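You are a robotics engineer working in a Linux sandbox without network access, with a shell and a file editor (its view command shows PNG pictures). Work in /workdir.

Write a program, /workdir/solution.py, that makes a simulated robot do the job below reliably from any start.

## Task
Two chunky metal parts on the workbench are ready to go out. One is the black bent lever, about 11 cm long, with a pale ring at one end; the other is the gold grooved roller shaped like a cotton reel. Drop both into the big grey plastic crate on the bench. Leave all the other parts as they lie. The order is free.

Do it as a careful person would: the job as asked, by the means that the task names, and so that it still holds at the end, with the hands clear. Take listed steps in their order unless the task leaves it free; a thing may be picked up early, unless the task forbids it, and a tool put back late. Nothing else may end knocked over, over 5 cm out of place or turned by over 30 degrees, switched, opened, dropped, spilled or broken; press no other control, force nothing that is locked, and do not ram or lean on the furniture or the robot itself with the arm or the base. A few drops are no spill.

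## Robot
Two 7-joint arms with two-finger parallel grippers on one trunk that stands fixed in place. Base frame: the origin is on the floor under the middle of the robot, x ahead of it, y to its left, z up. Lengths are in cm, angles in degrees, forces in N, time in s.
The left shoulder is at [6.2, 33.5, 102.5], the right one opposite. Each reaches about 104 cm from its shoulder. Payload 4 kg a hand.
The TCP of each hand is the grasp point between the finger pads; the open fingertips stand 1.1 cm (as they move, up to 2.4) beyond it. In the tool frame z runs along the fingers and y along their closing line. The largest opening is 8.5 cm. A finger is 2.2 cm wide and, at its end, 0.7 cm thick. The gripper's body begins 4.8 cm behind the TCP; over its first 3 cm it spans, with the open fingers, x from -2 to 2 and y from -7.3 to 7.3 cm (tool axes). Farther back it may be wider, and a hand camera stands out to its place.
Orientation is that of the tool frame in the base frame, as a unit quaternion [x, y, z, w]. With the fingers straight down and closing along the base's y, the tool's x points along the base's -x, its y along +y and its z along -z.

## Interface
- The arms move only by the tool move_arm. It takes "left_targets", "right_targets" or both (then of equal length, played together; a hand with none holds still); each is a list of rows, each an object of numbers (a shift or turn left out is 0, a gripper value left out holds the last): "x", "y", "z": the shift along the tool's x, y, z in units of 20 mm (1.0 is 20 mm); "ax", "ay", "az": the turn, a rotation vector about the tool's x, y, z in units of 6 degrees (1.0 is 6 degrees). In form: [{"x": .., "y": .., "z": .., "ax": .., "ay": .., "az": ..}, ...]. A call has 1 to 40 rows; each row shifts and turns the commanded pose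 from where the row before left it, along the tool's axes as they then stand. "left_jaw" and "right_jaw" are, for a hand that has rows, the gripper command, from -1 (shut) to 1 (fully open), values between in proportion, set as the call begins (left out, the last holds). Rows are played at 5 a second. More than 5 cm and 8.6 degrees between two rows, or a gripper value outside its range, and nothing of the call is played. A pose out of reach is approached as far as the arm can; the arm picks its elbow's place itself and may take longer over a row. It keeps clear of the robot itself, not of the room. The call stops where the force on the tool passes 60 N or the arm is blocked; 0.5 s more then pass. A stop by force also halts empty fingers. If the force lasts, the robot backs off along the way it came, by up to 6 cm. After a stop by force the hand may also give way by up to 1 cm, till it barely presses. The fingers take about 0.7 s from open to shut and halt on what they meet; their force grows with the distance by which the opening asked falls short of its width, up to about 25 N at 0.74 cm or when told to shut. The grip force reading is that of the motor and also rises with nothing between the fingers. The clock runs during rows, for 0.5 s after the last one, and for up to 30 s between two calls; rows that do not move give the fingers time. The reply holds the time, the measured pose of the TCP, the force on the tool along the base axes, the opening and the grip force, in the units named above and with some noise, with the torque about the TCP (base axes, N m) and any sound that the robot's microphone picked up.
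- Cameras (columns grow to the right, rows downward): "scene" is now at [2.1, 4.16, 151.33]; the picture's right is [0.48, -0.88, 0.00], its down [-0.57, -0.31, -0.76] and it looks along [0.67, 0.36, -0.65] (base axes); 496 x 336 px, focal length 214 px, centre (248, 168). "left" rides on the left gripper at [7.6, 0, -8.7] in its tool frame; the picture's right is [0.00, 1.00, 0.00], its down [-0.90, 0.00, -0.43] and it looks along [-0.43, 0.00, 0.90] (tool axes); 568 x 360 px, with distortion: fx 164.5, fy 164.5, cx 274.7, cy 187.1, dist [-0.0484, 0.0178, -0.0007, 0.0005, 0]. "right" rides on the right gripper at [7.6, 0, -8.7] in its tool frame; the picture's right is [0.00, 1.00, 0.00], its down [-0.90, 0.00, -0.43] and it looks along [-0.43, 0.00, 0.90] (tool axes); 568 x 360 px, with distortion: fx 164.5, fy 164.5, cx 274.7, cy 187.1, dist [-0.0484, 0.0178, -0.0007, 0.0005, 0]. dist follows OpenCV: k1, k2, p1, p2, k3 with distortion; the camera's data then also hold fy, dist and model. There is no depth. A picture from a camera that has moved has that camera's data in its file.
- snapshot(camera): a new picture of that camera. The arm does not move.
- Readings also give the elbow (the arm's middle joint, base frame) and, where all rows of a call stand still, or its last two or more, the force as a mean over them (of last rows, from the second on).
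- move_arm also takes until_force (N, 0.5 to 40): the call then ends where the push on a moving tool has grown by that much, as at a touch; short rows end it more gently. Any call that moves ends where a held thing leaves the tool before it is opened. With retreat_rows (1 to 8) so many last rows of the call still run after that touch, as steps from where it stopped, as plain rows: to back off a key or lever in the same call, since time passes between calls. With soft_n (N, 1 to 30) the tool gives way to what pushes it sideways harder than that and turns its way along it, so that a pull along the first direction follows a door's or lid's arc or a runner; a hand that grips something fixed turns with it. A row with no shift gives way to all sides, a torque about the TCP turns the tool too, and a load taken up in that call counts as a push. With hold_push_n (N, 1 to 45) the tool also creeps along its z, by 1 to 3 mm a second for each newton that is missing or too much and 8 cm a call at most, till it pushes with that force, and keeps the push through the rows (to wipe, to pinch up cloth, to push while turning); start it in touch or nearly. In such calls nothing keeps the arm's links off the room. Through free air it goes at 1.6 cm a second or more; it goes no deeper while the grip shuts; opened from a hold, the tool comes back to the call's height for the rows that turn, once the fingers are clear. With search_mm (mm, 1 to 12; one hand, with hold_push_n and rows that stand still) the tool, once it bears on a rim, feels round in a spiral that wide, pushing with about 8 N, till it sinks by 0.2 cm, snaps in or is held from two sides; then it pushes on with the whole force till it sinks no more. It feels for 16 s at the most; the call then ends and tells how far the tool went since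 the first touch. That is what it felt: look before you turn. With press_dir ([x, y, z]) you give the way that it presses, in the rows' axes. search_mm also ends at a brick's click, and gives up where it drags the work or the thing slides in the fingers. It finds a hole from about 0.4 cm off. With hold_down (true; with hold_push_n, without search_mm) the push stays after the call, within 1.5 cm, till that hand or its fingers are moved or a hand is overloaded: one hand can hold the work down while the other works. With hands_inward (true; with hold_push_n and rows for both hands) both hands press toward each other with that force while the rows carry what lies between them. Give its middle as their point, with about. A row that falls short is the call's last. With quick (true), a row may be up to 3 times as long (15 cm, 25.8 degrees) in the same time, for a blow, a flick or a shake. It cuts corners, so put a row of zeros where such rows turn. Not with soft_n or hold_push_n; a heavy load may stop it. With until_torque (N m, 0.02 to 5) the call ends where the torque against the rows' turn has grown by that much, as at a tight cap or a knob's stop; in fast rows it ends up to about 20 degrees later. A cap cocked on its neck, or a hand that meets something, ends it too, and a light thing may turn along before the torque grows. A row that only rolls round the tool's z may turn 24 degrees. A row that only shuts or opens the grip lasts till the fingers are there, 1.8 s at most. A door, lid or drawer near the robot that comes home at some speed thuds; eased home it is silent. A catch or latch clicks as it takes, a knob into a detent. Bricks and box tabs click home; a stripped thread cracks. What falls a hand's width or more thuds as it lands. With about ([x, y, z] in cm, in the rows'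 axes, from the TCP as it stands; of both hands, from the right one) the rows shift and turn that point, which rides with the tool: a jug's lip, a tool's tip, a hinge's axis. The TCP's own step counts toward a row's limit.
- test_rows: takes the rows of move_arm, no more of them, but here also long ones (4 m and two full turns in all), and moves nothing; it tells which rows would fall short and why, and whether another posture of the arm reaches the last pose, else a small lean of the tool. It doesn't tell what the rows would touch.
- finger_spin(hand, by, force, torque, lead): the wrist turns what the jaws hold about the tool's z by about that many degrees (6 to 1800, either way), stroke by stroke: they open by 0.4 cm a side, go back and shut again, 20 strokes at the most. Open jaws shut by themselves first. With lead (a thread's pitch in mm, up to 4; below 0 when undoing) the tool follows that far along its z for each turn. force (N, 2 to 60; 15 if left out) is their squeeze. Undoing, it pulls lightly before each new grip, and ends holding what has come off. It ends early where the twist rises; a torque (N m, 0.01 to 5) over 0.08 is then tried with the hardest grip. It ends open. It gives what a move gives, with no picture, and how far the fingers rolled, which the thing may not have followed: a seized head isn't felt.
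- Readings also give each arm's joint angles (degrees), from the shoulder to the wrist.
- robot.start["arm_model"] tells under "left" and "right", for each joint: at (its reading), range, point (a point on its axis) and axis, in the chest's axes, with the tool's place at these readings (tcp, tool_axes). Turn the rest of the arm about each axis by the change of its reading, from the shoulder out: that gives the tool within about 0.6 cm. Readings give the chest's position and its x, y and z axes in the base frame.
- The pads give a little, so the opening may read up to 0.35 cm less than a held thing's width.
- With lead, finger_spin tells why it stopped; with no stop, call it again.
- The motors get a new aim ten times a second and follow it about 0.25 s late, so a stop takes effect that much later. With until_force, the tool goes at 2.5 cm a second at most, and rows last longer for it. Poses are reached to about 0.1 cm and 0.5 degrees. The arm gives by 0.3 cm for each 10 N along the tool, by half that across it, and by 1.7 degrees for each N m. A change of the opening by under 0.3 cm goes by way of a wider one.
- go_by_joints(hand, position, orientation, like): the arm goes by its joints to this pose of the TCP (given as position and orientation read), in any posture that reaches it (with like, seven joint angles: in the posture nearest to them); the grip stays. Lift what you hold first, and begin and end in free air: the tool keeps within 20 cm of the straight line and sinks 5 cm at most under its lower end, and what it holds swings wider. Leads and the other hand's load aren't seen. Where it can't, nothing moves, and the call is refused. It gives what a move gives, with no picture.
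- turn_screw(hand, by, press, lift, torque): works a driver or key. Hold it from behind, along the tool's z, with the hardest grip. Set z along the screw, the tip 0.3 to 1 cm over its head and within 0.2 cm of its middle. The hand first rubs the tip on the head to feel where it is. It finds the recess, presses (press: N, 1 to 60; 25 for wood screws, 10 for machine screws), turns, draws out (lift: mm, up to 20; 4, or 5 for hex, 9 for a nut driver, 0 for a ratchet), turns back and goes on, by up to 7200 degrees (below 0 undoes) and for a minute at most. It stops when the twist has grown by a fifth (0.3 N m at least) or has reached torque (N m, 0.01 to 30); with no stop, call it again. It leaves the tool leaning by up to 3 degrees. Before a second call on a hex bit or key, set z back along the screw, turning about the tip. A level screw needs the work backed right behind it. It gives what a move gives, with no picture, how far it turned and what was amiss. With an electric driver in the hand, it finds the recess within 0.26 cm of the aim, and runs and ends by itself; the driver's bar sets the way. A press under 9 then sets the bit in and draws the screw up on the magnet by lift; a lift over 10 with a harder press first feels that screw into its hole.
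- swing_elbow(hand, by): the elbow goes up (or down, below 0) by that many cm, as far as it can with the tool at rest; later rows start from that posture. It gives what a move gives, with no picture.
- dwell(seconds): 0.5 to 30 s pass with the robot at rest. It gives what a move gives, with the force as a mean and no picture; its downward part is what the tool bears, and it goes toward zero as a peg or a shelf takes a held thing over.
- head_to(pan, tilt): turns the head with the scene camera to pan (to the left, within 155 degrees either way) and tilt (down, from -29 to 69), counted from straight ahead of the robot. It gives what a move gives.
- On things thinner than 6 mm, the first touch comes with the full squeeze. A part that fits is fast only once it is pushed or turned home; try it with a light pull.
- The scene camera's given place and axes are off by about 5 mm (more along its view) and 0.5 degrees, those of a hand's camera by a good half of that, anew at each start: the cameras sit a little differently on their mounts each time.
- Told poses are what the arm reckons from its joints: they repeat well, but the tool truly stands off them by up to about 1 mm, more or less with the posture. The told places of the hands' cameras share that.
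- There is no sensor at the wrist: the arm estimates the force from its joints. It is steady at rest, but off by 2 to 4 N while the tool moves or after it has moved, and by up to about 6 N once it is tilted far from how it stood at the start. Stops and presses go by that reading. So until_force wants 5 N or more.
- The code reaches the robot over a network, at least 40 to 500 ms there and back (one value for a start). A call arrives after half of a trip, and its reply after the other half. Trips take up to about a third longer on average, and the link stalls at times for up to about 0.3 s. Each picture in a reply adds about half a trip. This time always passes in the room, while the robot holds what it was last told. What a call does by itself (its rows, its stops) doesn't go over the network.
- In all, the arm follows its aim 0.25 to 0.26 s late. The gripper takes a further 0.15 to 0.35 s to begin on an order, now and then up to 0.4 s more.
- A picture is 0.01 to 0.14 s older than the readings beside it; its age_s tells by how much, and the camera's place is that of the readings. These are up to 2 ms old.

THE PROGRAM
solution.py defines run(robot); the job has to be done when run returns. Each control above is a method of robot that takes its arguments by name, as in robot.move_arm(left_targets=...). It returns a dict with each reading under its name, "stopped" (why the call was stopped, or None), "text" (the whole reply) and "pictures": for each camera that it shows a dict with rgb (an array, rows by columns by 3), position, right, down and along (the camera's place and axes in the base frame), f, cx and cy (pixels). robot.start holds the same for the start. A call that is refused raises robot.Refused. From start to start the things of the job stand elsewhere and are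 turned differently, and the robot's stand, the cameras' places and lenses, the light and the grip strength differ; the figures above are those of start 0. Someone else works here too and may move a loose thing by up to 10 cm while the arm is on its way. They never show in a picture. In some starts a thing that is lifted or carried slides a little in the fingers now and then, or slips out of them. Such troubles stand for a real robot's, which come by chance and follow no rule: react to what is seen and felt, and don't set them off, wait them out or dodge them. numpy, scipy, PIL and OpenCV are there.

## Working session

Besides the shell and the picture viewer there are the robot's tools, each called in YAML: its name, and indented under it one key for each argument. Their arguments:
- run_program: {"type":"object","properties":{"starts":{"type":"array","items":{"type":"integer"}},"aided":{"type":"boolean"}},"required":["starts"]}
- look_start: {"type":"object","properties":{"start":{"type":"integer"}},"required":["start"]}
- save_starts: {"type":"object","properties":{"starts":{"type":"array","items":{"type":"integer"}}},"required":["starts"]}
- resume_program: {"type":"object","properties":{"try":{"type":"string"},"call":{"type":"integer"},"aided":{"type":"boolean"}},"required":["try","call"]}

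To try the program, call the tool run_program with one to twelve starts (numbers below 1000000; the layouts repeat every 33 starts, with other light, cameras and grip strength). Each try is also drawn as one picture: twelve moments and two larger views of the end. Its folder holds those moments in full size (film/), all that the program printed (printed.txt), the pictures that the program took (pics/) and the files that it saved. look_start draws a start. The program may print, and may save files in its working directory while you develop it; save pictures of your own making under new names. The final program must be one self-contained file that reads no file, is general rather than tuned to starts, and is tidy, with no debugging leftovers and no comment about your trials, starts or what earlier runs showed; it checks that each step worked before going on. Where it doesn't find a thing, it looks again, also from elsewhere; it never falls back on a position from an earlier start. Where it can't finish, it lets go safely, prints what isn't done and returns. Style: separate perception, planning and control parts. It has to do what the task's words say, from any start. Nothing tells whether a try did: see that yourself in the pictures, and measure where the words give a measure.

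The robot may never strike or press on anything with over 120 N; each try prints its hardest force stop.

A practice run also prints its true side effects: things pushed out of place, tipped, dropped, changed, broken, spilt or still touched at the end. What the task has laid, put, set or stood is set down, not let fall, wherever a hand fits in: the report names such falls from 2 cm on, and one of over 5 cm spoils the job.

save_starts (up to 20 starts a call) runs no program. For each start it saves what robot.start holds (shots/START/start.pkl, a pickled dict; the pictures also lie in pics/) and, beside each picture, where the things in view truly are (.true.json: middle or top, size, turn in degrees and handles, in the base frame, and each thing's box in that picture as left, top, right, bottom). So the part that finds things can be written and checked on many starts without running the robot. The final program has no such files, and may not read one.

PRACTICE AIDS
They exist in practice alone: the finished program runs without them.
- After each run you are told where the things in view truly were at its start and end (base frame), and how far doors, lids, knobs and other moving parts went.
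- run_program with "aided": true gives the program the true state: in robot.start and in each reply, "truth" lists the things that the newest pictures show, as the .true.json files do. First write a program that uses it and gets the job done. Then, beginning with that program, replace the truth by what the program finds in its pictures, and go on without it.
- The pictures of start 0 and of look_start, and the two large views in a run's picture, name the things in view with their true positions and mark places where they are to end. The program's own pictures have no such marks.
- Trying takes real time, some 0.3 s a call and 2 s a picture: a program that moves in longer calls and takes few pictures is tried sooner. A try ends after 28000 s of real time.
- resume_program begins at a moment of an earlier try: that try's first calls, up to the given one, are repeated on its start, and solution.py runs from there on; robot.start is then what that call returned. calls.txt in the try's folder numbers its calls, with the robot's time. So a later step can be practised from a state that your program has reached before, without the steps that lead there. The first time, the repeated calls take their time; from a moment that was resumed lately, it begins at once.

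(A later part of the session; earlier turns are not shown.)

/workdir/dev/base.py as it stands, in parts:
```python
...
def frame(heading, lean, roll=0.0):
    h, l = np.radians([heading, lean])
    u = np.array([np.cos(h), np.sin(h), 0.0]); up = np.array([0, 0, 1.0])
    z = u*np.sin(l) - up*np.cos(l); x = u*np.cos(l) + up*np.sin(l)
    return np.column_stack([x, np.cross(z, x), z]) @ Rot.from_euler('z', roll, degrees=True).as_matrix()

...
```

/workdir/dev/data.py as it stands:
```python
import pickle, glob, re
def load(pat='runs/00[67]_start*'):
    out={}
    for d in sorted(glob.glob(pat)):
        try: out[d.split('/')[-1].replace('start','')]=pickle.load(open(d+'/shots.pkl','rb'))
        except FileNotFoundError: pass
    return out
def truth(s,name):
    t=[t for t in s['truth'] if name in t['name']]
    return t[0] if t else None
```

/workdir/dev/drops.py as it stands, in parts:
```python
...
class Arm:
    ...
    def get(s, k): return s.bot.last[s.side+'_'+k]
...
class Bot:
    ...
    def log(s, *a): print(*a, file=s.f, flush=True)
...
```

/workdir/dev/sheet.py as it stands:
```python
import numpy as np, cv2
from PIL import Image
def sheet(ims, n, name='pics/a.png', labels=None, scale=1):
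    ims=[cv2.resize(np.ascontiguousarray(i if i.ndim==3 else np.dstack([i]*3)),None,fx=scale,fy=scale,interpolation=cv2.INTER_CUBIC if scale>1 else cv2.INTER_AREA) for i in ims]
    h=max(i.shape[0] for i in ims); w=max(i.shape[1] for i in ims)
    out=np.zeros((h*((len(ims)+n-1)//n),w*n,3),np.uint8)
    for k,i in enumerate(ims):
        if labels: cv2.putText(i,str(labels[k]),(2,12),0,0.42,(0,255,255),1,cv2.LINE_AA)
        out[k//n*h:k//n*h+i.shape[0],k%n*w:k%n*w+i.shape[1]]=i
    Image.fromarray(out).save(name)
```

View /workdir/pics/a.png

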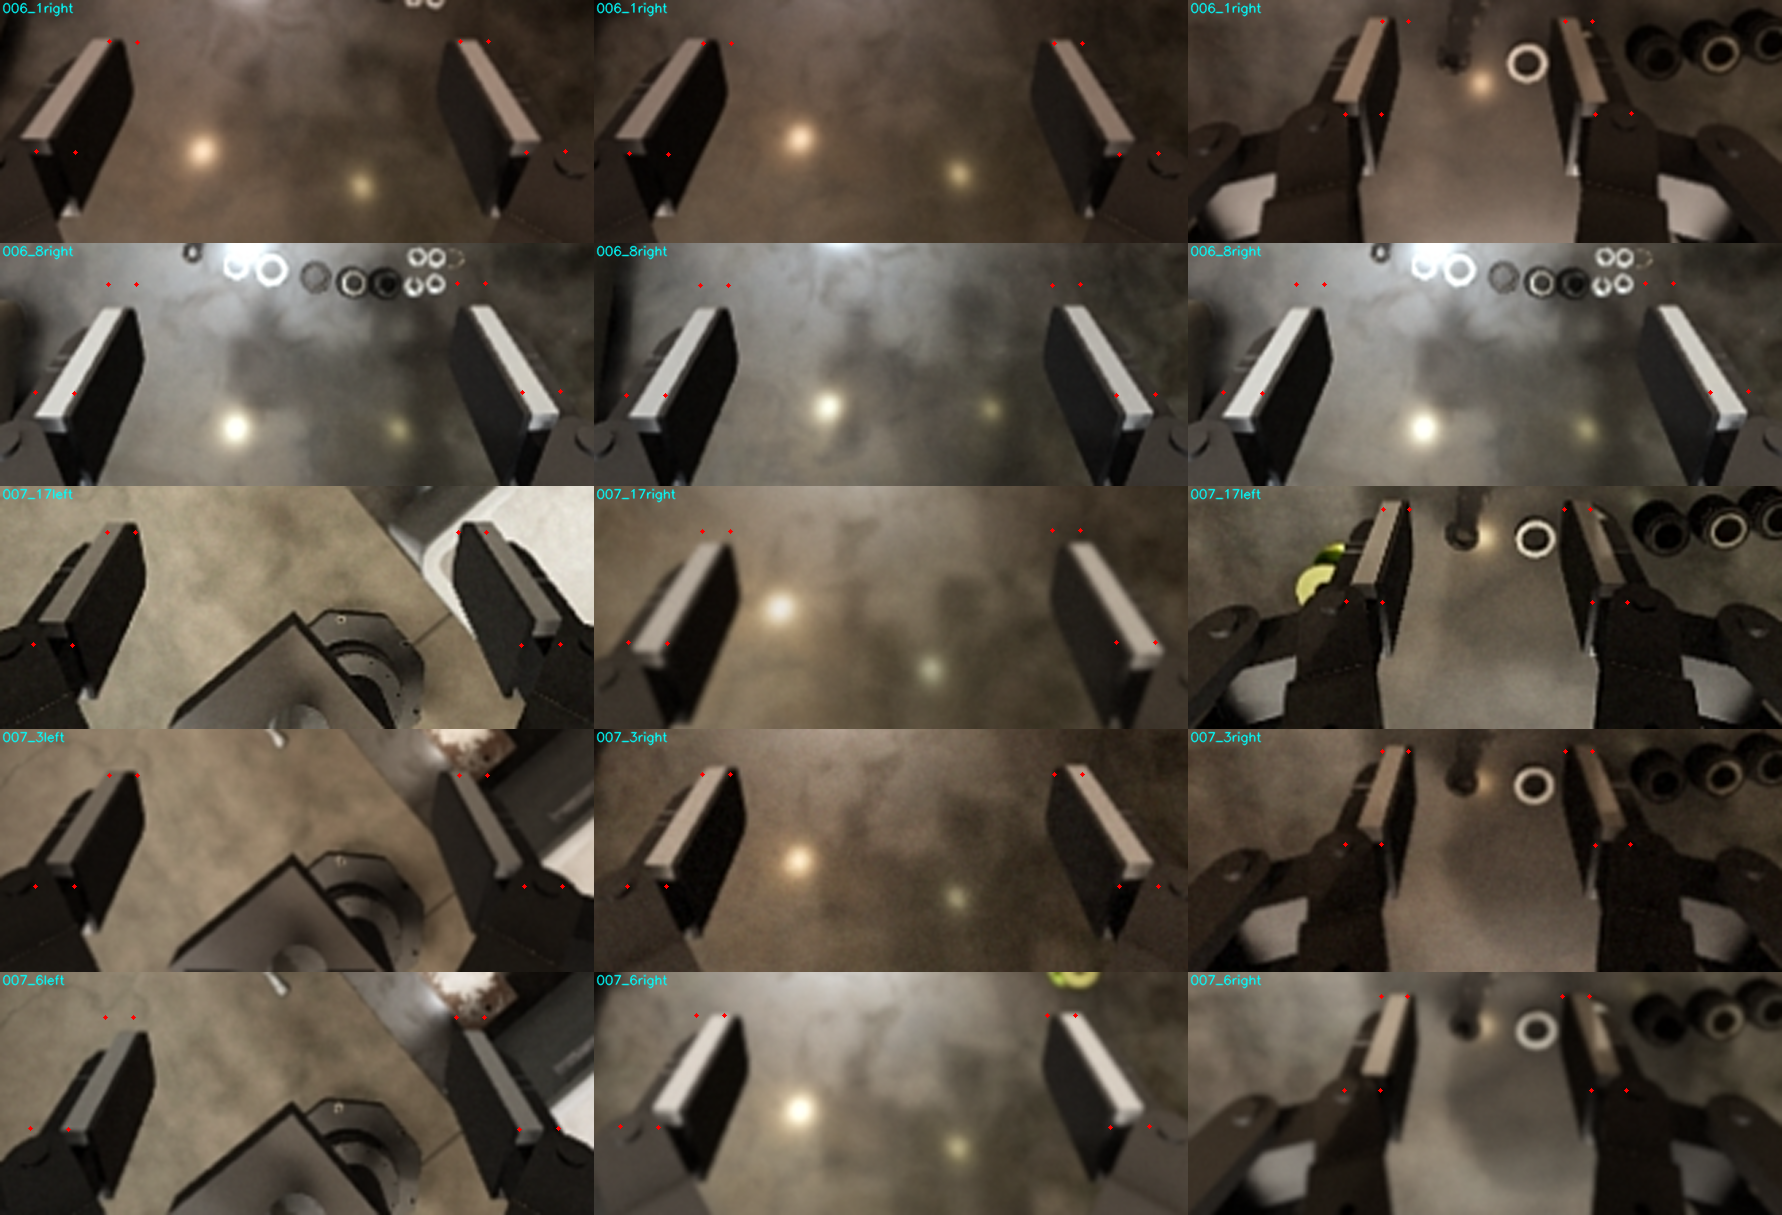

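```bash
mkdir -p /workdir/src; cd /workdir; cat > src/a_geometry.py <<'EOF'
"""Put the black bent lever and the gold grooved roller into the grey crate.

The head camera finds the crate and the patch of bench with small parts on it. A hand camera then
takes a few pictures from above, which give both the parts (by their outlines) and whatever stands
around them (by stereo). Each part is taken with the grasp that leaves the most room, set down on the
crate's floor, and seen to lie there. Lengths are in cm and angles in degrees, in the base frame.
"""
import itertools
from dataclasses import dataclass, replace
from functools import cached_property

import cv2
import numpy as np
from scipy import fft, ndimage
from scipy.spatial import cKDTree
from scipy.spatial.transform import Rotation

# ======================================================================================================
# Geometry of the robot and of the things
# ======================================================================================================

UP = np.array([0.0, 0.0, 1.0])
SHOULDER = {"left": np.array([6.2, 33.5, 102.5]), "right": np.array([6.2, -33.5, 102.5])}
UPPER_ARM, FOREARM, WRIST_TO_TCP = 42.1, 31.4, 31.0
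ARM_RADIUS = 4.7
CAMERA_IN_TOOL = np.array([7.6, 0.0, -8.7])
CAMERA_AXES_IN_TOOL = np.array([[0.0, 1.0, 0.0], [-0.902, 0.0, -0.432], [-0.432, 0.0, 0.902]])
FULL_OPENING = 8.5
PAD_WIDTH, PAD_LENGTH, PAD_THICKNESS = 2.2, 3.7, 0.75

USUAL_BENCH_HEIGHT = 90.0
CRATE_HEIGHT, CRATE_FLOOR, CRATE_RIM_WIDTH = 18.0, 0.4, 1.6
CRATE_HALF_RIM = np.array([20.0, 15.0])
CRATE_HALF_FLOOR = np.array([17.0, 12.0])


def unit(heading):
    """The level unit vector(s) with the given heading(s)."""
    angle = np.radians(heading)
    return np.stack([np.cos(angle), np.sin(angle), np.zeros_like(angle)], axis=-1)


def wrap(angle):
    return (angle + 180.0) % 360.0 - 180.0


def bearing(origin, point):
    return float(np.degrees(np.arctan2(point[1] - origin[1], point[0] - origin[0])))


def level_distance(a, b):
    return np.linalg.norm((np.asarray(a) - b)[..., :2], axis=-1)


def turn_about_z(angle):
    return Rotation.from_euler("z", angle, degrees=True).as_matrix()


def lattice(*axes):
    """All combinations of the given values, one per row."""
    return np.stack(np.meshgrid(*axes, indexing="ij"), axis=-1).reshape(-1, len(axes))


def tip_reach(opening):
    """How far the fingertips stand beyond the TCP."""
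    return float(np.interp(opening, [2.7, 4.25, 6.45, 8.5], [2.37, 2.21, 1.77, 1.07]))


def finger_boxes(opening):
    """Boxes (low corner, high corner) in the tool frame round the +y finger and half of the palm."""
    inner, tip, edge = opening / 2, tip_reach(opening), PAD_WIDTH / 2
    knuckle = max(inner + 3.1, 6.4)
    return np.array([
        [[-edge, inner, tip - PAD_LENGTH], [edge, inner + PAD_THICKNESS, tip]],
        [[-0.8, inner, tip - PAD_LENGTH], [0.8, inner + 1.4, tip - 1.4]],
        [[-1.4, inner, tip - 5.2], [1.4, inner + 3.2, tip - PAD_LENGTH]],
        [[-2.0, inner / 2, tip - 7.4], [2.0, (inner + 3.2 + knuckle) / 2, tip - 5.0]],
        [[-2.0, 0.0, -9.0], [2.0, knuckle, -4.8]],
    ])


@dataclass(frozen=True, eq=False)
class Pose:
    """A hand pose with a level closing line. The fingers lean from straight down toward `heading`,
    and the hand camera rides on that side."""
    position: np.ndarray
    heading: float
    lean: float

    @cached_property
    def axes(self):
        cos, sin = np.cos(np.radians(self.lean)), np.sin(np.radians(self.lean))
        ahead = unit(self.heading)
        return np.column_stack([ahead * cos + UP * sin, unit(self.heading - 90.0), ahead * sin - UP * cos])

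    @property
    def wrist(self):
        return self.position - WRIST_TO_TCP * self.axes[:, 2]

    def shifted(self, by):
        return replace(self, position=self.position + by)

    def drawn_back(self, by):
        return self.shifted(-by * self.axes[:, 2])


EOF
cat > src/c_views.py <<'EOF'
# ======================================================================================================
# Perception
# ======================================================================================================

def climb(score, start, steps, rounds=4):
    """Maximise `score` (which rates many rows at once) on ever finer lattices round `start`."""
    best, steps = np.array(start, float), np.array(steps, float)
    offsets = lattice(*[np.arange(-2, 3) if step else [0] for step in steps])
    for _ in range(rounds):
        trials = best + offsets * steps
        scores = score(trials)
        best, steps = trials[np.argmax(scores)], steps / 2
    return best, float(scores.max())


def sample(image, pixels):
    """Bilinear samples of an image at pixel positions of any shape; zero outside it."""
    flat = pixels.reshape(-1, pixels.shape[-2], 2).astype(np.float32)
    values = cv2.remap(image, flat, None, cv2.INTER_LINEAR)
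    return values.reshape(pixels.shape[:-1] + image.shape[2:])


def blur(image, sigma):
    return cv2.GaussianBlur(image, (0, 0), sigma)


class View:
    """One picture with its camera. `opening` is that of the fingers in view, if there are any."""

    def __init__(self, picture, opening=None, mount_error=(0.0, 0.0, 0.0)):
        self.rgb = np.asarray(picture["rgb"], np.float32)
        self.axes = np.array([picture["right"], picture["down"], picture["along"]], float)
        self.tool_axes = self.axes.T @ CAMERA_AXES_IN_TOOL
        self.tcp = picture["position"] - self.tool_axes @ CAMERA_IN_TOOL
        self.origin = picture["position"] + self.tool_axes @ np.asarray(mount_error)
        self.focal = np.array([picture["f"], picture.get("fy", picture["f"])])
        self.centre = np.array([picture["cx"], picture["cy"]]) - 0.5
        self.distortion = np.asarray(picture.get("dist", np.zeros(5)), float)
        self.opening = opening

    def project(self, points):
        local = (points - self.origin) @ self.axes.T
        depth = np.maximum(local[..., 2], 1e-3)
        x, y = np.clip(local[..., 0] / depth, -4, 4), np.clip(local[..., 1] / depth, -4, 4)
        k1, k2, p1, p2, k3 = self.distortion
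        r2 = x * x + y * y
        gain = 1 + r2 * (k1 + r2 * (k2 + r2 * k3))
        bent = np.stack([x * gain + 2 * p1 * x * y + p2 * (r2 + 2 * x * x),
                         y * gain + 2 * p2 * x * y + p1 * (r2 + 2 * y * y)], axis=-1)
        return bent * self.focal + self.centre

    def at(self, image, points):
        return sample(image, self.project(points))

    @cached_property
    def shade(self):
        """Log brightness, so that differences do not depend on the light."""
        return np.log(blur(self.rgb.mean(axis=2), 0.6) + 12.0)

    @cached_property
    def clear(self):
        """1 where the room is seen, 0 where the hand's own fingers are."""
        mask = np.zeros(self.rgb.shape[:2], np.uint8)
        mask[2:-2, 2:-2] = 1
        if self.opening is not None:
            for box, mirror in itertools.product(finger_boxes(self.opening), (1, -1)):
                corners = lattice(*box.T) * [1, mirror, 1]
                pixels = self.project(self.tcp + corners @ self.tool_axes.T)
                cv2.fillConvexPoly(mask, cv2.convexHull(np.rint(pixels).astype(np.int32)), 0)
        return cv2.erode(mask, np.ones((5, 5), np.uint8)).astype(np.float32)


def measure_mount_error(pictures):
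    """How far a hand camera sits from its told place (tool axes), from pictures of its open fingers."""
    inner, tip, edge, gap = FULL_OPENING / 2, tip_reach(FULL_OPENING), PAD_WIDTH / 2, 0.1
    root, outer = tip - PAD_LENGTH + 0.1, inner + PAD_THICKNESS
    pad_edges = [  # from, to, toward the lighter side, samples
        ((edge, inner + 0.12, root), (edge, inner + 0.12, tip), (0, 1, 0), 12),
        ((edge, outer, root), (edge, outer, tip - 1.4), (0, -1, 0), 8),
        ((edge, inner + 0.2, root), (edge, outer - 0.1, root), (0, 0, 1), 4),
        ((-edge, inner, tip), (edge, inner, tip), (0, -1, 0), 12),
        ((-edge, inner, root), (-edge, inner, tip), (0, -1, 0), 12),
    ]
    points = np.vstack([np.linspace(a, b, n) for a, b, _, n in pad_edges])
    lighter = np.vstack([np.tile(side, (n, 1)) for _, _, side, n in pad_edges]) * gap
    points, lighter = (np.vstack([half, half * [1, -1, 1]]) for half in (points, lighter))
    view = View(pictures[0])
    shade = np.mean([View(picture).shade for picture in pictures], axis=0)

    def contrast(errors):
        light, dark = (view.at(shade, view.tcp + (points + step - errors[:, None]) @ view.tool_axes.T)
                       for step in (lighter, -lighter))
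        return np.tanh(light - dark).mean(axis=1)

    coarse = lattice(*[np.arange(-1.2, 1.21, 0.15)] * 3)
    return climb(contrast, coarse[np.argmax(contrast(coarse))], [0.1] * 3)[0]


EOF
cat > dev/lib.py <<'EOF'
import glob, sys
sys.path.insert(0,'/workdir/dev')
from sheet import sheet
from data import load, truth
import pickle, time
for _f in sorted(glob.glob('/workdir/src/*.py')): exec(compile(open(_f).read(),_f,'exec'))
EOF
cat > dev/t_mount.py <<'EOF'
from lib import *
E=[];ims=[]
for s in list(range(36))+[41]:
    d=pickle.load(open(f'shots/{s}/start.pkl','rb'))
    for c in ('left','right'):
        E.append(measure_mount_error([d['pictures'][c]]))
E=np.array(E); print(E.mean(0),E.std(0),abs(E).max(0))
D=load('runs/007*')
for k,S in D.items():
    d=pickle.load(open(f"shots/{k.split('_')[1]}/start.pkl",'rb'))
    P=[d['pictures']['right']]+[s['pic'] for s in S if s['cam']=='right' and s['tag'] in('park','survey')]
    e=measure_mount_error(P)
    print(k,e.round(2),[(measure_mount_error(p)-e).round(2).tolist() for p in (P[:1],P[:2],P[2:])])
    if len(ims)<6:
      for s in S:
        if s['cam']=='right' and s['tag'] in ('park','look0','over0'):
            v=View(s['pic'],s['last']['right_opening'],e); im=s['pic']['rgb'].copy(); im[...,0]=np.where(v.clear>0,im[...,0],im[...,0]//2+90); ims.append(im[150:])
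sheet(ims[-3:],3)
EOF
python3 dev/t_mount.py
```

```text
[0.06300676 0.00016892 0.13699324] [0.21203685 0.17477656 0.32299563] [0.6125 0.4875 1.0125]
007_11 [ 0.44  0.01 -0.34] [[0.01, 0.0, -0.03], [-0.01, 0.0, 0.01], [0.01, 0.01, -0.01]]
007_13 [ 0.47 -0.06 -0.23] [[-0.0, -0.01, -0.02], [-0.01, 0.0, -0.01], [0.01, 0.0, -0.04]]
007_17 [ 0.11 -0.13  0.45] [[0.01, -0.02, -0.04], [0.0, 0.0, 0.0], [0.0, 0.01, -0.01]]
007_2 [0.31 0.06 0.51] [[0.01, -0.02, -0.01], [0.0, -0.01, 0.0], [0.0, 0.0, -0.0]]
007_25 [-0.1  -0.06  0.24] [[0.01, -0.01, -0.02], [0.0, 0.0, 0.0], [0.01, 0.0, -0.01]]
007_3 [-0.14 -0.18 -0.11] [[0.01, -0.01, -0.01], [0.0, 0.0, 0.0], [0.01, 0.01, -0.01]]
007_31 [-0.21  0.06  0.29] [[-0.0, -0.01, 0.0], [0.0, 0.0, 0.0], [0.01, 0.0, 0.0]]
007_5 [-0.18  0.11 -0.01] [[0.0, -0.01, -0.06], [0.0, -0.01, -0.06], [0.02, 0.01, -0.01]]
007_6 [ 0.15 -0.16 -0.28] [[0.0, -0.01, -0.05], [0.0, -0.01, -0.01], [0.01, 0.01, -0.01]]
007_7 [ 0.11  0.5  -0.09] [[0.0, -0.01, -0.01], [-0.01, -0.01, 0.0], [0.01, 0.01, -0.01]]
007_8 [ 0.31 -0.03  0.39] [[-0.01, 0.0, 0.01], [-0.01, 0.0, 0.0], [0.01, 0.0, -0.01]]
007_9 [ 0.19 -0.4  -0.03] [[0.01, 0.0, -0.04], [0.0, 0.0, 0.0], [0.01, 0.01, -0.02]]
```

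View /workdir/pics/a.png

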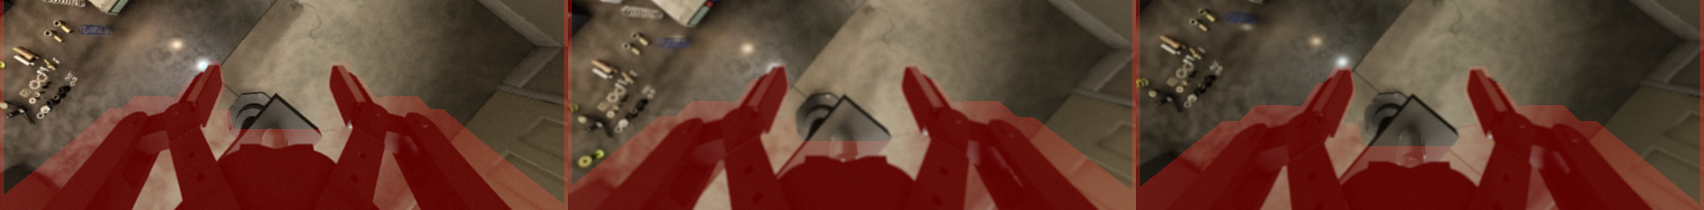

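```bash
cd /workdir; sed -i 's/coarse = lattice(\*\[np.arange(-1.2, 1.21, 0.15)\] \* 3)/coarse = 0.15 * lattice(np.arange(-7, 8), np.arange(-7, 8), np.arange(-10, 11))/' src/c_views.py; cat > src/d_stereo.py <<'EOF'
class Chart:
    """A square of a level plane, cut into cells; pictures are laid onto it to be compared."""

    def __init__(self, centre, cells, cell):
        self.centre, self.cells, self.cell = np.asarray(centre, float), cells, cell
        steps = (np.arange(cells) - cells // 2) * cell
        self.points = self.centre + lattice(steps, steps, [0.0]).reshape(cells, cells, 3)

    def lay(self, view, image):
        return view.at(image, self.points)

    def seen(self, view):
        return (self.lay(view, view.clear) > 0.99).astype(np.float32)


def stereo_points(views, bench):
    """Points of the room on which three views agree, and the contrast that each shows."""
    main, *others = views
    chart = Chart([*main.origin[:2], bench], 480, 0.19)
    middle = np.full(2, chart.cells // 2)

    def texture(view):
        detail = chart.lay(view, view.shade - blur(view.shade, 2.5)) * chart.seen(view)
        strength = np.sqrt(blur(detail * detail, 2.0))
        return detail, strength + 0.004

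    (detail, strength), *rest = map(texture, views)
    altitude = main.origin[2] - bench
    parallaxes = np.arange(-0.98, 1.9, 0.02)
    heights = altitude * parallaxes / (1 + parallaxes)
    agreement = np.ones((len(heights), chart.cells, chart.cells), np.float32)
    for view, (other_detail, other_strength) in zip(others, rest):
        both = np.dstack([other_detail, other_strength])
        base = (view.origin - main.origin)[1::-1] / chart.cell
        for layer, height in zip(agreement, heights):
            spread = 1 / (1 - height / (view.origin[2] - bench))
            scale = spread * (1 - height / altitude)
            warp = np.column_stack([scale * np.eye(2), middle * (1 - scale) + base * (1 - spread)])
            moved = cv2.warpAffine(both, warp, detail.shape, flags=cv2.INTER_LINEAR | cv2.WARP_INVERSE_MAP)
            np.minimum(layer, blur(detail * moved[..., 0], 2.0) / (strength * moved[..., 1] + 1e-6), out=layer)
    best = agreement.argmax(axis=0).clip(1, len(heights) - 2)
    below, peak, above = (np.take_along_axis(agreement, best[None] + k, 0)[0] for k in (-1, 0, 1))
    best = best + np.clip(0.5 * (above - below) / (2 * peak - above - below + 1e-6), -0.5, 0.5)
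    agreed = (peak > 0.6) & (np.abs(best - ndimage.median_filter(best, 5)) < 2)
    agreed = ndimage.binary_opening(agreed, np.ones((2, 2)))
    height = np.interp(best[agreed], np.arange(len(heights)), heights)
    points = chart.points[agreed]
    return points + (main.origin - points) * (height / altitude)[:, None], strength[agreed], peak[agreed]


EOF
cat >> dev/lib.py <<'EOF'
_M={}
def views_of(key,S):
    out=[]
    for s in S:
        c=s['cam']
        if c=='scene': s['view']=View(s['pic']); continue
        if (key,c) not in _M:
            P=[t['pic'] for t in S if t['cam']==c and t['last'][c+'_opening']>8.4][:4]
            if not P: P=[pickle.load(open(f"shots/{key.split('_')[1]}/start.pkl",'rb'))['pictures'][c]]
            _M[key,c]=measure_mount_error(P)
        s['view']=View(s['pic'],s['last'][c+'_opening'],_M[key,c])
    return S
EOF
cat > dev/t_stereo.py <<'EOF'
from lib import *
D=load('runs/007*'); ims=[];L=[]
for k,S in D.items():
    views_of(k,S); V=[s['view'] for s in S if s['tag']=='survey']; V=[V[1],V[0],V[2]]
    t=time.time(); P,C,Q=stereo_points(V,90.0); t=time.time()-t
    lv=[truth(s,'bell') for s in S if truth(s,'bell')][0]
    P=(P-np.array([*lv['centre'][:2],90]))@turn_about_z(lv['yaw']+90)
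    near=(abs(P[:,2])<1.5)&(np.hypot(P[:,0],P[:,1]+5)<25)&(C<0.06)
    sp=P[(np.hypot(P[:,0]-9,P[:,1]-.5)<2.2)&(P[:,2]>.8)]
    print(k,round(t,1),len(P),near.sum(),np.percentile(P[near,2],[25,50,75]).round(2),'spring',np.histogram(sp[:,2],np.arange(1,11))[0])
    if len(ims)<8:
        im=np.zeros((440,440,3),np.uint8)
        m=(P[:,2]>-1); P=P[m];C=C[m]; o=np.argsort(P[:,2]); P=P[o];C=C[o]
        col=cv2.applyColorMap(np.clip(P[:,2]*25+20,0,255).astype(np.uint8)[:,None],cv2.COLORMAP_TURBO)[:,0,::-1]*np.where(C>0.06,1,0.45)[:,None]
        for p,c in zip(P,col): cv2.circle(im,(int(190-p[1]*6),int(220-p[0]*6)),1,c.tolist(),-1)
        ims.append(im);L.append(k)
sheet(ims,4,labels=L)
EOF
python3 dev/t_stereo.py
```

```text
007_11 1.2 68926 13074 [-0.17 -0.03  0.09] spring [  0  10  45  21   0   0 139   1   0]
007_13 1.0 64468 11836 [-0.19 -0.05  0.07] spring [  8   1  30   8   4  42 255   7   0]
007_17 1.0 61241 11697 [-0.18 -0.05  0.09] spring [ 14   9  44  44   0  23 176  14   0]
007_2 1.0 66668 12748 [-0.12 -0.    0.13] spring [ 17   8  24  17   0   5 285  74   0]
007_25 1.1 51634 7344 [-0.19 -0.05  0.1 ] spring [ 19  29   0  12  33   0 185   3   0]
007_3 0.9 54553 8601 [-0.02  0.14  0.32] spring [ 19  24   0   0  17  13  56 129   0]
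007_31 1.0 59457 11786 [-0.25 -0.14 -0.02] spring [ 19  31   6  26  17   7 142   0   0]
007_5 1.0 58244 10863 [-0.15 -0.02  0.12] spring [29 47  2  6 38 19 91 13  0]
007_6 1.0 73070 14732 [-0.23 -0.13 -0.  ] spring [  6  63  24   5  67  31 177  11   0]
007_7 0.9 71450 15121 [-0.18 -0.09  0.  ] spring [ 10  17  20   0  10  19 161   0   0]
007_8 1.0 74753 13298 [-0.06  0.01  0.08] spring [ 0  0  4  0  6  0 66  2  0]
007_9 0.9 59850 9224 [-0.26 -0.09  0.08] spring [ 43   4   0   8  37  41 246  10   0]
```

View /workdir/pics/a.png

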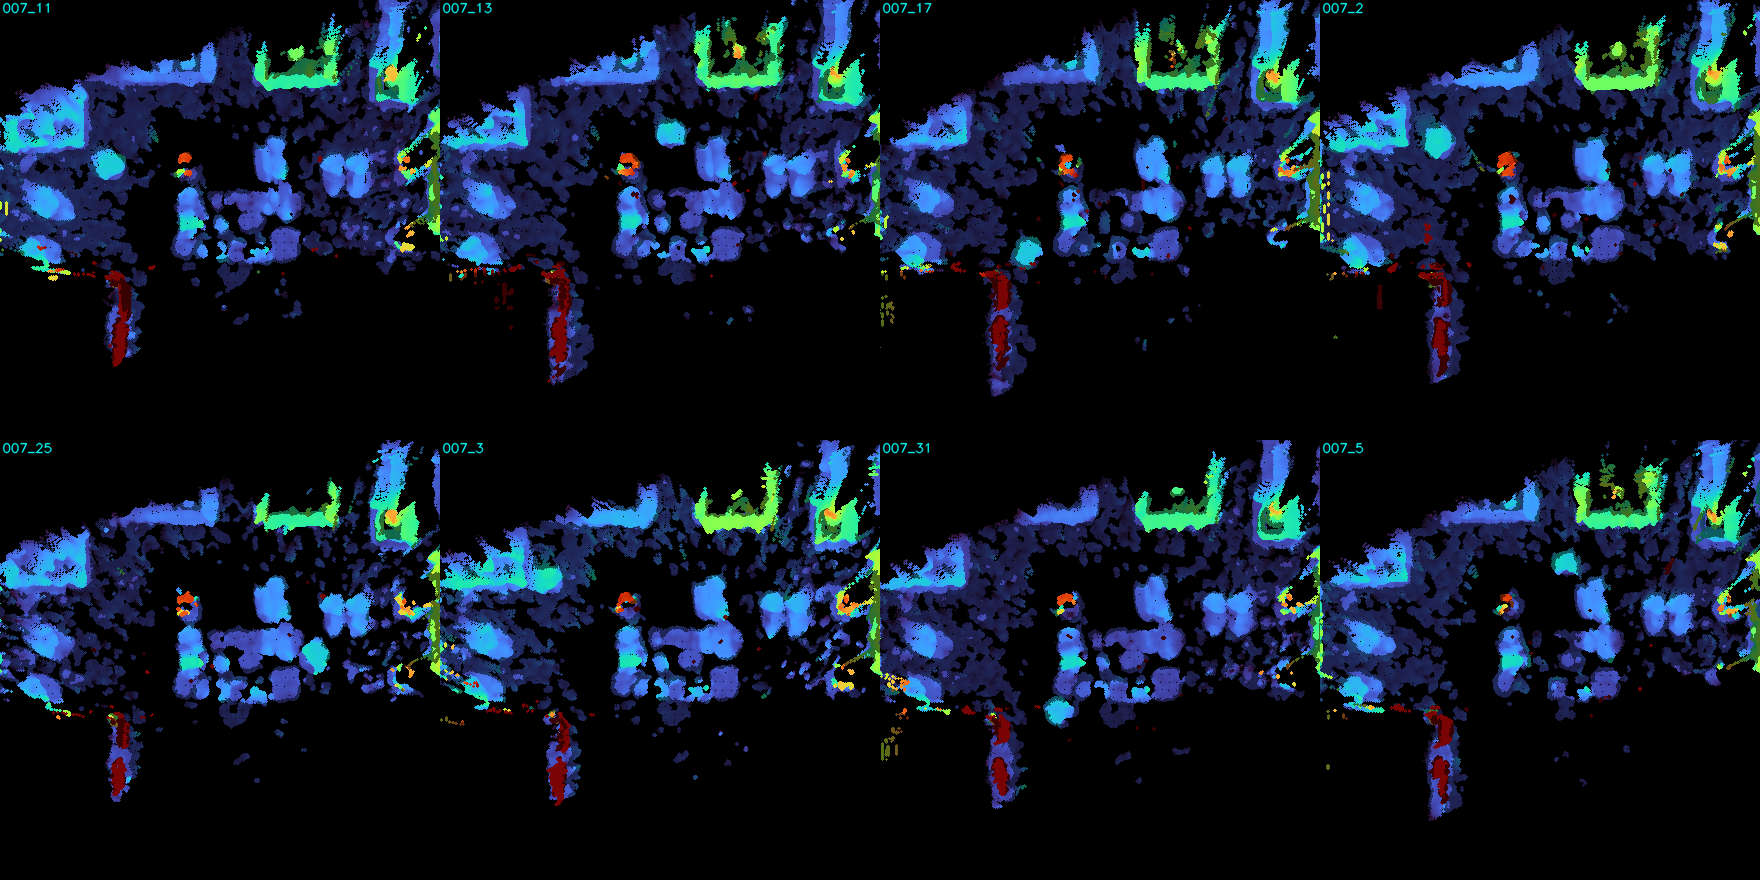

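```bash
cd /workdir; cat > dev/t_col.py <<'EOF'
from lib import *
D=load('runs/00[78]*'); ims=[];L=[]
for k,S in D.items():
    views_of(k,S); n=0
    for s in S:
        t=truth(s,'roller')
        if not t or s['cam']=='scene': continue
        if k[:3]=='007' and not(s['tag'] in('look1','done1') or s is S[4]): continue
        if k[:3]=='008' and not(t['tilt']==90 and s['tag'][:5] in('dlook','fell1')): continue
        n+=1
        if n>4: break
        v=s['view']; ch=Chart([*t['centre'][:2],91.7],100,0.07)
        g=v.rgb[(v.clear>0)]; w=np.median((g+8)/(g+8).mean(1,keepdims=True),0)
        c=ch.lay(v,v.rgb); b=c/w
        y=(np.minimum(b[...,1]-b[...,2], 3*(b[...,1]-b[...,0])+ (b[...,1]-b[...,2])))/(b.max(2)+25)
        cc=b[42:58,36:42].mean((0,1))
        ims.append(np.hstack([c,np.dstack([np.clip(y*500,0,255)]*3)]).astype(np.uint8)); L.append(k[4:]+' '+str(cc.astype(int)))
sheet(ims,9,labels=L)
EOF
python3 dev/t_col.py
```

```text
(no output)
```

View /workdir/pics/a.png

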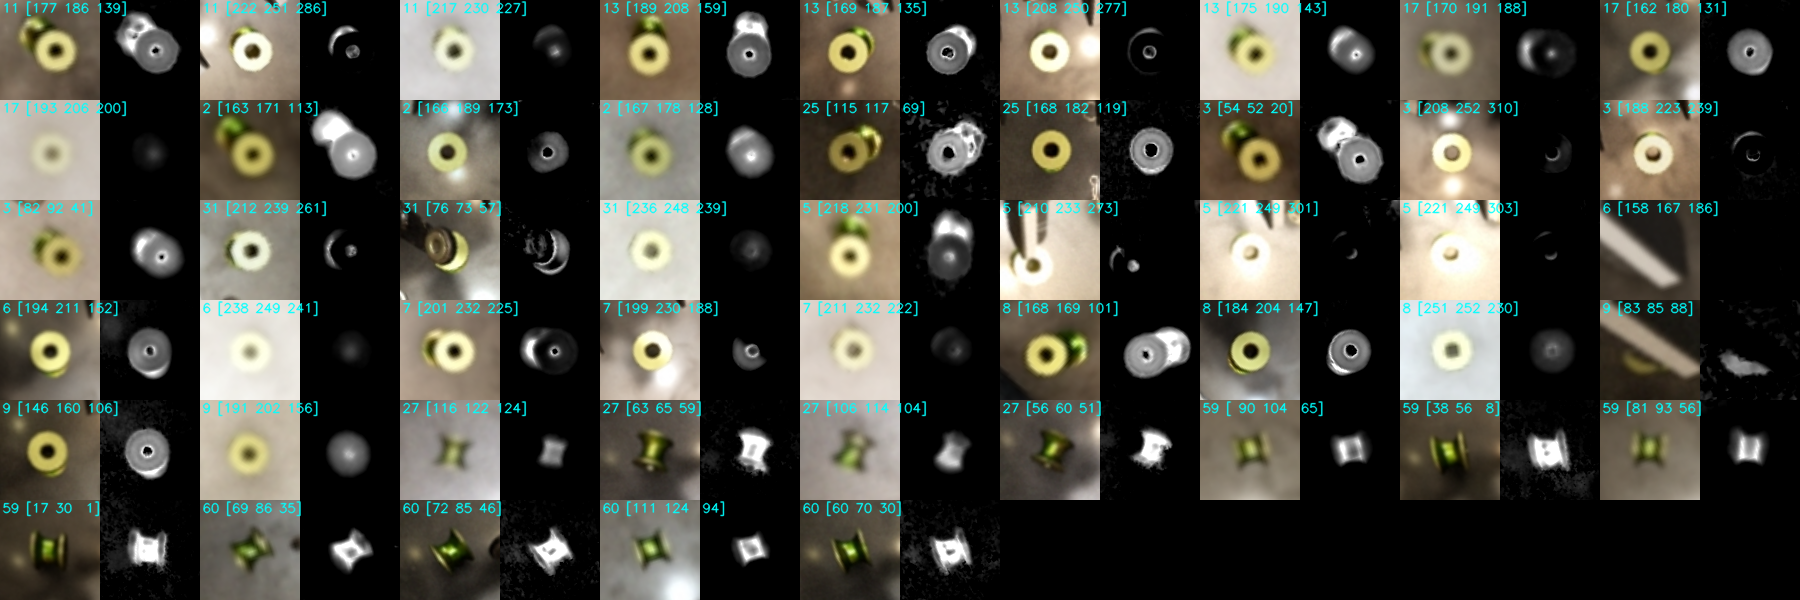

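```bash
cd /workdir; cat > src/b_things.py <<'EOF'
def drum(x, y, radius, low, high):
    """Corner points of a cylinder along z."""
    rim = unit(np.arange(0.0, 360.0, 15.0)) * radius + [x, y, 0.0]
    return np.vstack([rim + UP * low, rim + UP * high])


@dataclass(frozen=True, eq=False)
class Rest:
    """One way in which a part can lie, and how it is gripped then."""
    roll: float
    pitch: float
    width: float              # between the pads
    grip_heading: float       # from the part's yaw; None where the part is round from above


@dataclass(frozen=True, eq=False)
class Part:
    name: str
    tone: str                 # the View map in which it stands out
    bodies: tuple             # convex pieces of that tone
    other_bodies: tuple       # convex pieces of another tone
    rims: tuple               # circles on its faces: x, y, radius, z
    rests: tuple

    @cached_property
    def corners(self):
        return np.vstack(self.bodies + self.other_bodies)

    @cached_property
    def radius(self):
        return float(np.linalg.norm(self.corners, axis=1).max())


def make_lever(rx=4.6, ry=1.1, ex=-4.0, ey=1.85, rr=1.2, er=0.75, hub=1.2, br=0.8, n1=0.7, n2=0.35, th=0.2, rt=0.4, b0=-0.6, b1=2.0, rests=None):
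    return Part(
    name="black lever", tone="dark",
    bodies=(np.vstack([drum(0, 0, hub, -th, th), drum(rx, ry, n1, -th, th)]),
            np.vstack([drum(0, 0, hub, -th, th), drum(ex, ey, n2, -th, th)]),
            drum(ex, ey, er, -th, th), drum(0, 0, br, b0, b1)),
    other_bodies=(drum(rx, ry, rr, -rt, rt),),
    rims=((rx, ry, 0.9, rt + 0.1), (rx, ry, 0.4, rt + 0.1), (rx, ry, 0.4, -rt - 0.1), (0, 0, 0.55, b1), (0, 0, 0.55, b0)),
    rests=rests or (Rest(-15, 0, 2.4, -8), Rest(74, 0, 2.8, 0), Rest(102, 0, 2.7, 0), Rest(-137, 0, 2.9, 0), Rest(175, 15, 2.45, 8)))


LEVER = make_lever()

ROLLER = Part(
    name="gold roller", tone="gold",
    bodies=tuple(np.vstack([drum(0, 0, 1.35, 0.8 * end, 1.05 * end), drum(0, 0, 0.8, 0, 0.45 * end)]) for end in (1, -1)),
    other_bodies=(),
    rims=tuple((0, 0, radius, z) for radius in (1.35, 0.48) for z in (1.05, -1.05)),
    rests=(Rest(0, 0, 2.7, None), Rest(90, 0, 2.1, 0)))


@dataclass(frozen=True, eq=False)
class Placement:
    """A part lying in one of its rests; `foot` is the point of the support under its origin."""
    part: Part
    rest: Rest
    foot: np.ndarray
    yaw: float
    score: float = 0.0

    @cached_property
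    def axes(self):
        return Rotation.from_euler("xyz", [self.rest.roll, self.rest.pitch, self.yaw], degrees=True).as_matrix()

    @cached_property
    def origin(self):
        return self.foot - UP * (self.part.corners @ self.axes[2]).min()

    def place(self, points):
        return self.origin + points @ self.axes.T


EOF
cat > src/e_match.py <<'EOF'
def flat(points):
    """Level coordinates as complex numbers."""
    return points[..., 0] + 1j * points[..., 1]


def outline(placement, eye, height):
    """The edges that a placed part shows to `eye`, cast onto the level plane at `height`: points and
    outward normals as complex numbers, and for each whether the part's tone lies on its inner side."""
    part, cell = placement.part, 0.05

    def cast(points):
        points = placement.place(points)
        return flat(eye + (points - eye) * ((height - eye[2]) / (points[:, 2] - eye[2]))[:, None])

    def with_normals(loop, span):
        along = np.roll(loop, -span) - np.roll(loop, span)
        return loop, 1j * along / (np.abs(along) + 1e-9)

    shapes = [cast(body) for body in part.bodies + part.other_bodies]
    every = np.concatenate(shapes)
    corner = every.real.min() + 1j * every.imag.min() - (2 + 2j) * cell
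    canvas = np.zeros((int(np.ptp(every.imag) / cell) + 6, int(np.ptp(every.real) / cell) + 6), np.uint8)
    for index, shape in enumerate(shapes):
        pixels = np.rint(((shape - corner) / cell).view(float).reshape(-1, 2)).astype(np.int32)
        cv2.fillConvexPoly(canvas, cv2.convexHull(pixels), 1 if index < len(part.bodies) else 2)
    contour = max(cv2.findContours(canvas, cv2.RETR_EXTERNAL, cv2.CHAIN_APPROX_NONE)[0], key=len)[:, 0]
    points, normals = with_normals(corner + flat(contour) * cell, 3)
    edges = [(points[::4], normals[::4], canvas[contour[::4, 1], contour[::4, 0]] == 1)]
    facing = placement.axes[:, 2] @ (eye - placement.origin) / np.linalg.norm(eye - placement.origin)
    for x, y, radius, z in part.rims:
        if facing * np.sign(z) > 0.55:
            circle = unit(np.linspace(0, 360, int(30 * radius), endpoint=False)) * radius + [x, y, z]
            edges.append((*with_normals(cast(circle), 1), np.zeros(len(circle), bool)))
    return [np.concatenate(column) for column in zip(*edges)]


def edge_fields(view, chart, tone):
    """On the chart: the direction of the edges (as a doubled angle), the direction in which `tone` fades,
    both of length near 1 at a clear edge, and where the view sees anything."""
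    seen = cv2.erode(chart.seen(view), np.ones((3, 3), np.uint8))
    cells_per_pixel = np.linalg.norm(view.origin - chart.centre) / view.focal[0] / chart.cell

    def fading(image):
        along_x, along_y = np.gradient(blur(chart.lay(view, image), 0.7))
        slope = -(along_x + 1j * along_y) * cells_per_pixel
        noise = max(NOISE_GAIN * np.median(np.abs(slope[seen > 0])), NOISE_FLOOR) if seen.any() else 1.0
        return seen * slope / noise

    dark, toned = fading(view.dark), fading(getattr(view, tone))
    direction = (dark ** 2 + toned ** 2) / (np.abs(dark) ** 2 + np.abs(toned) ** 2 + 2)
    return direction.astype(np.complex64), (toned / np.hypot(np.abs(toned), 1)).astype(np.complex64), seen

NOISE_GAIN, NOISE_FLOOR, TONE_SHARE = 2.0, 0.01, 0.4

def rough_placements(part, views, centre, span, count):
    """The placements within `span` of `centre` whose outlines from above suit the views best."""
    chart = Chart(centre + UP * 1.1, fft.next_fast_len(int(2 * (span + part.radius) / 0.2)), 0.2)
    direction, tone, seen = (sum(field) for field in zip(*[edge_fields(view, chart, part.tone) for view in views]))
    spectra = [fft.fft2(ndimage.gaussian_filter(field / np.maximum(seen, min(len(views), 1.5)), 0.8)) for field in (direction, tone)]
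    trials = [Placement(part, rest, np.zeros(3), yaw) for rest in part.rests
              for yaw in ([0.0] if rest.grip_heading is None else np.arange(0, 360, 40 / part.radius))]
    best, which = np.full(seen.shape, -1.0), np.zeros(seen.shape, int)
    for index, trial in enumerate(trials):
        points, normals, toned = outline(trial, UP * 1000, 1.1)
        cells = tuple(np.rint(axis / chart.cell).astype(int) for axis in (points.real, points.imag))
        product = 0
        for spectrum, values in zip(spectra, ((1 - TONE_SHARE) * normals ** 2 / len(points), TONE_SHARE * normals * toned / toned.sum())):
            stamp = np.zeros(seen.shape, np.complex64)
            np.add.at(stamp, cells, values)
            product = product + spectrum * fft.fft2(stamp).conj()
        score = fft.ifft2(product).real
        which[score > best] = index
        best = np.maximum(best, score)
    peaks = np.argwhere((best == ndimage.maximum_filter(best, 11)) & (level_distance(chart.points, centre) < span))
    peaks = sorted(map(tuple, peaks), key=lambda peak: -best[peak])[:count]
    return [replace(trials[which[peak]], foot=chart.points[peak] - UP * 1.1, score=best[peak]) for peak in peaks]


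def refine_placement(guess, views):
    """The guess, shifted and turned to where its outline suits the views best, with its score."""
    part = guess.part
    chart = Chart(guess.foot + UP * 1.1, int(2 * (part.radius + 3) / 0.1), 0.1)
    fields = [edge_fields(view, chart, part.tone) for view in views]
    fields = [(np.dstack([direction, tone]).view(np.float32), seen) for direction, tone, seen in fields]
    for step in (0.3, 0.08):
        outlines = [outline(guess, view.origin, chart.centre[2]) for view in views]

        def agreement(moves):
            spin = np.exp(1j * np.radians(moves[:, 2:]))
            total = weight = 0.0
            for (points, normals, toned), (field, seen) in zip(outlines, fields):
                at = ((points - flat(guess.foot)) * spin + flat(moves)[:, None] + flat(guess.foot - chart.centre))
                pixels = np.stack([at.imag, at.real], axis=-1) / chart.cell + chart.cells // 2
                found, back = sample(field, pixels).view(np.complex64), (normals * spin).conj()
                total = total + ((1 - TONE_SHARE) * (found[..., 0] * back ** 2).real.mean(axis=1)
                                 + TONE_SHARE * (found[..., 1] * back).real[:, toned].mean(axis=1))
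                weight = weight + sample(seen, pixels).mean(axis=1)
            return total / np.maximum(weight, 0.8 * len(views) ** 0.5)

        turn = 0 if guess.rest.grip_heading is None else np.degrees(step / part.radius)
        (x, y, yaw), score = climb(agreement, [0, 0, 0], [step, step, turn], rounds=2)
        guess = replace(guess, foot=guess.foot + [x, y, 0], yaw=guess.yaw + yaw, score=score)
    return guess


EOF
python3 - <<'EOF'
s=open('/workdir/src/c_views.py').read()
s=s.replace('''    @cached_property
    def clear(self):''','''    @cached_property
    def dark(self):
        return -self.shade

    @cached_property
    def balanced(self):
        """The colours without the camera's cast; most of the room is grey."""
        usual = self.rgb[self.clear > 0] + 8.0
        cast = np.median(usual / usual.mean(axis=1, keepdims=True), axis=0)
        headroom = np.clip((255.0 - self.rgb.max(axis=2, keepdims=True)) / 100.0, 0, 1)
        return blur(self.rgb / cast ** headroom, 0.6)

    @cached_property
    def gold(self):
        """Strength of the roller's greenish gold; orange and brown count for nothing."""
        red, green, blue = np.moveaxis(self.balanced, 2, 0)
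        return np.clip((green - blue - 2 * np.maximum(red - green, 0)) / (np.maximum(red, green) + 30), 0, 0.35)

    @cached_property
    def clear(self):''')
open('/workdir/src/c_views.py','w').write(s)
EOF
cat > dev/t_rest.py <<'EOF'
from lib import *
D=load('runs/008*'); G={}
for k,S in D.items():
    views_of(k,S)
    for n in range(11):
        V=[s for s in S if s['tag'] in (f'drop0_{n}',f'dlook0_{n}')]
        T=[truth(s,'bell') for s in V]
        if T[0] and all(t and t['centre']==T[0]['centre'] for t in T): G.setdefault(T[0]['tilt'],[]).append((k,n,T[0],[s['view'] for s in V]))
out=[]
for tilt in (15,74,102,137,163):
    for k,n,t,V in G[tilt][:5]:
        best=None; c=np.array([*t['centre'][:2],90.])
        for pitch in range(-20,21,5):
            q=np.cos(np.radians(tilt))/np.cos(np.radians(pitch))
            if abs(q)>1: continue
            for sg in (1,-1):
                part=replace(LEVER,rests=(Rest(sg*np.degrees(np.arccos(q)),pitch,2,0),))
                p=refine_placement(rough_placements(part,V,c,2.5,1)[0],V)
                if best is None or p.score>best.score: best=p
        print(tilt,k,n,round(best.rest.roll),best.rest.pitch,round(best.score,2),((t['centre']-best.origin)@best.axes).round(2),round(wrap(best.yaw-t['yaw'])))
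        out.append((tilt,k,n,best.rest.roll,best.rest.pitch,best.foot,best.yaw))
pickle.dump(out,open('dev/rests.pkl','wb'))
EOF
time python3 dev/t_rest.py
```

```text
15 008_26 0 -15 0 0.73 [0.49 0.65 0.3 ] 90
15 008_26 1 -15 0 0.62 [0.53 0.72 0.31] 90
15 008_26 3 -15 0 0.67 [0.72 0.94 0.37] 89
15 008_26 6 -15 0 0.51 [0.41 0.99 0.39] 91
15 008_26 7 -15 0 0.7 [0.61 0.9  0.36] 90
74 008_27 2 74 10 0.84 [0.49 0.57 0.52] 127
74 008_59 10 74 10 0.73 [0.47 0.6  0.39] 126
102 008_27 5 102 15 0.74 [0.68 0.59 0.43] -134
102 008_27 10 102 15 0.56 [0.49 0.55 0.51] -133
102 008_59 5 102 10 0.69 [0.55 0.72 0.51] -133
102 008_59 8 102 10 0.61 [0.56 0.72 0.51] -133
102 008_59 9 102 10 0.64 [0.56 0.7  0.44] -133
137 008_26 4 -137 0 0.79 [0.62 0.7  0.59] -89
137 008_26 8 -137 0 0.63 [0.82 0.81 0.49] -89
137 008_27 1 -137 0 0.73 [0.46 0.86 0.44] -90
137 008_27 4 -137 0 0.72 [0.51 0.79 0.5 ] -90
137 008_59 7 -137 0 0.53 [0.52 0.87 0.43] -90
163 008_26 2 -166 10 0.35 [-0.04  1.39  0.55] -101
163 008_26 5 -166 10 0.51 [0.64 0.68 0.6 ] -87
163 008_27 7 -172 15 0.46 [0.9  0.98 0.5 ] -90
163 008_60 1 -164 5 0.35 [0.76 0.95 0.54] -87
real	0m27.569s
user	0m26.002s
sys	0m1.087s
```

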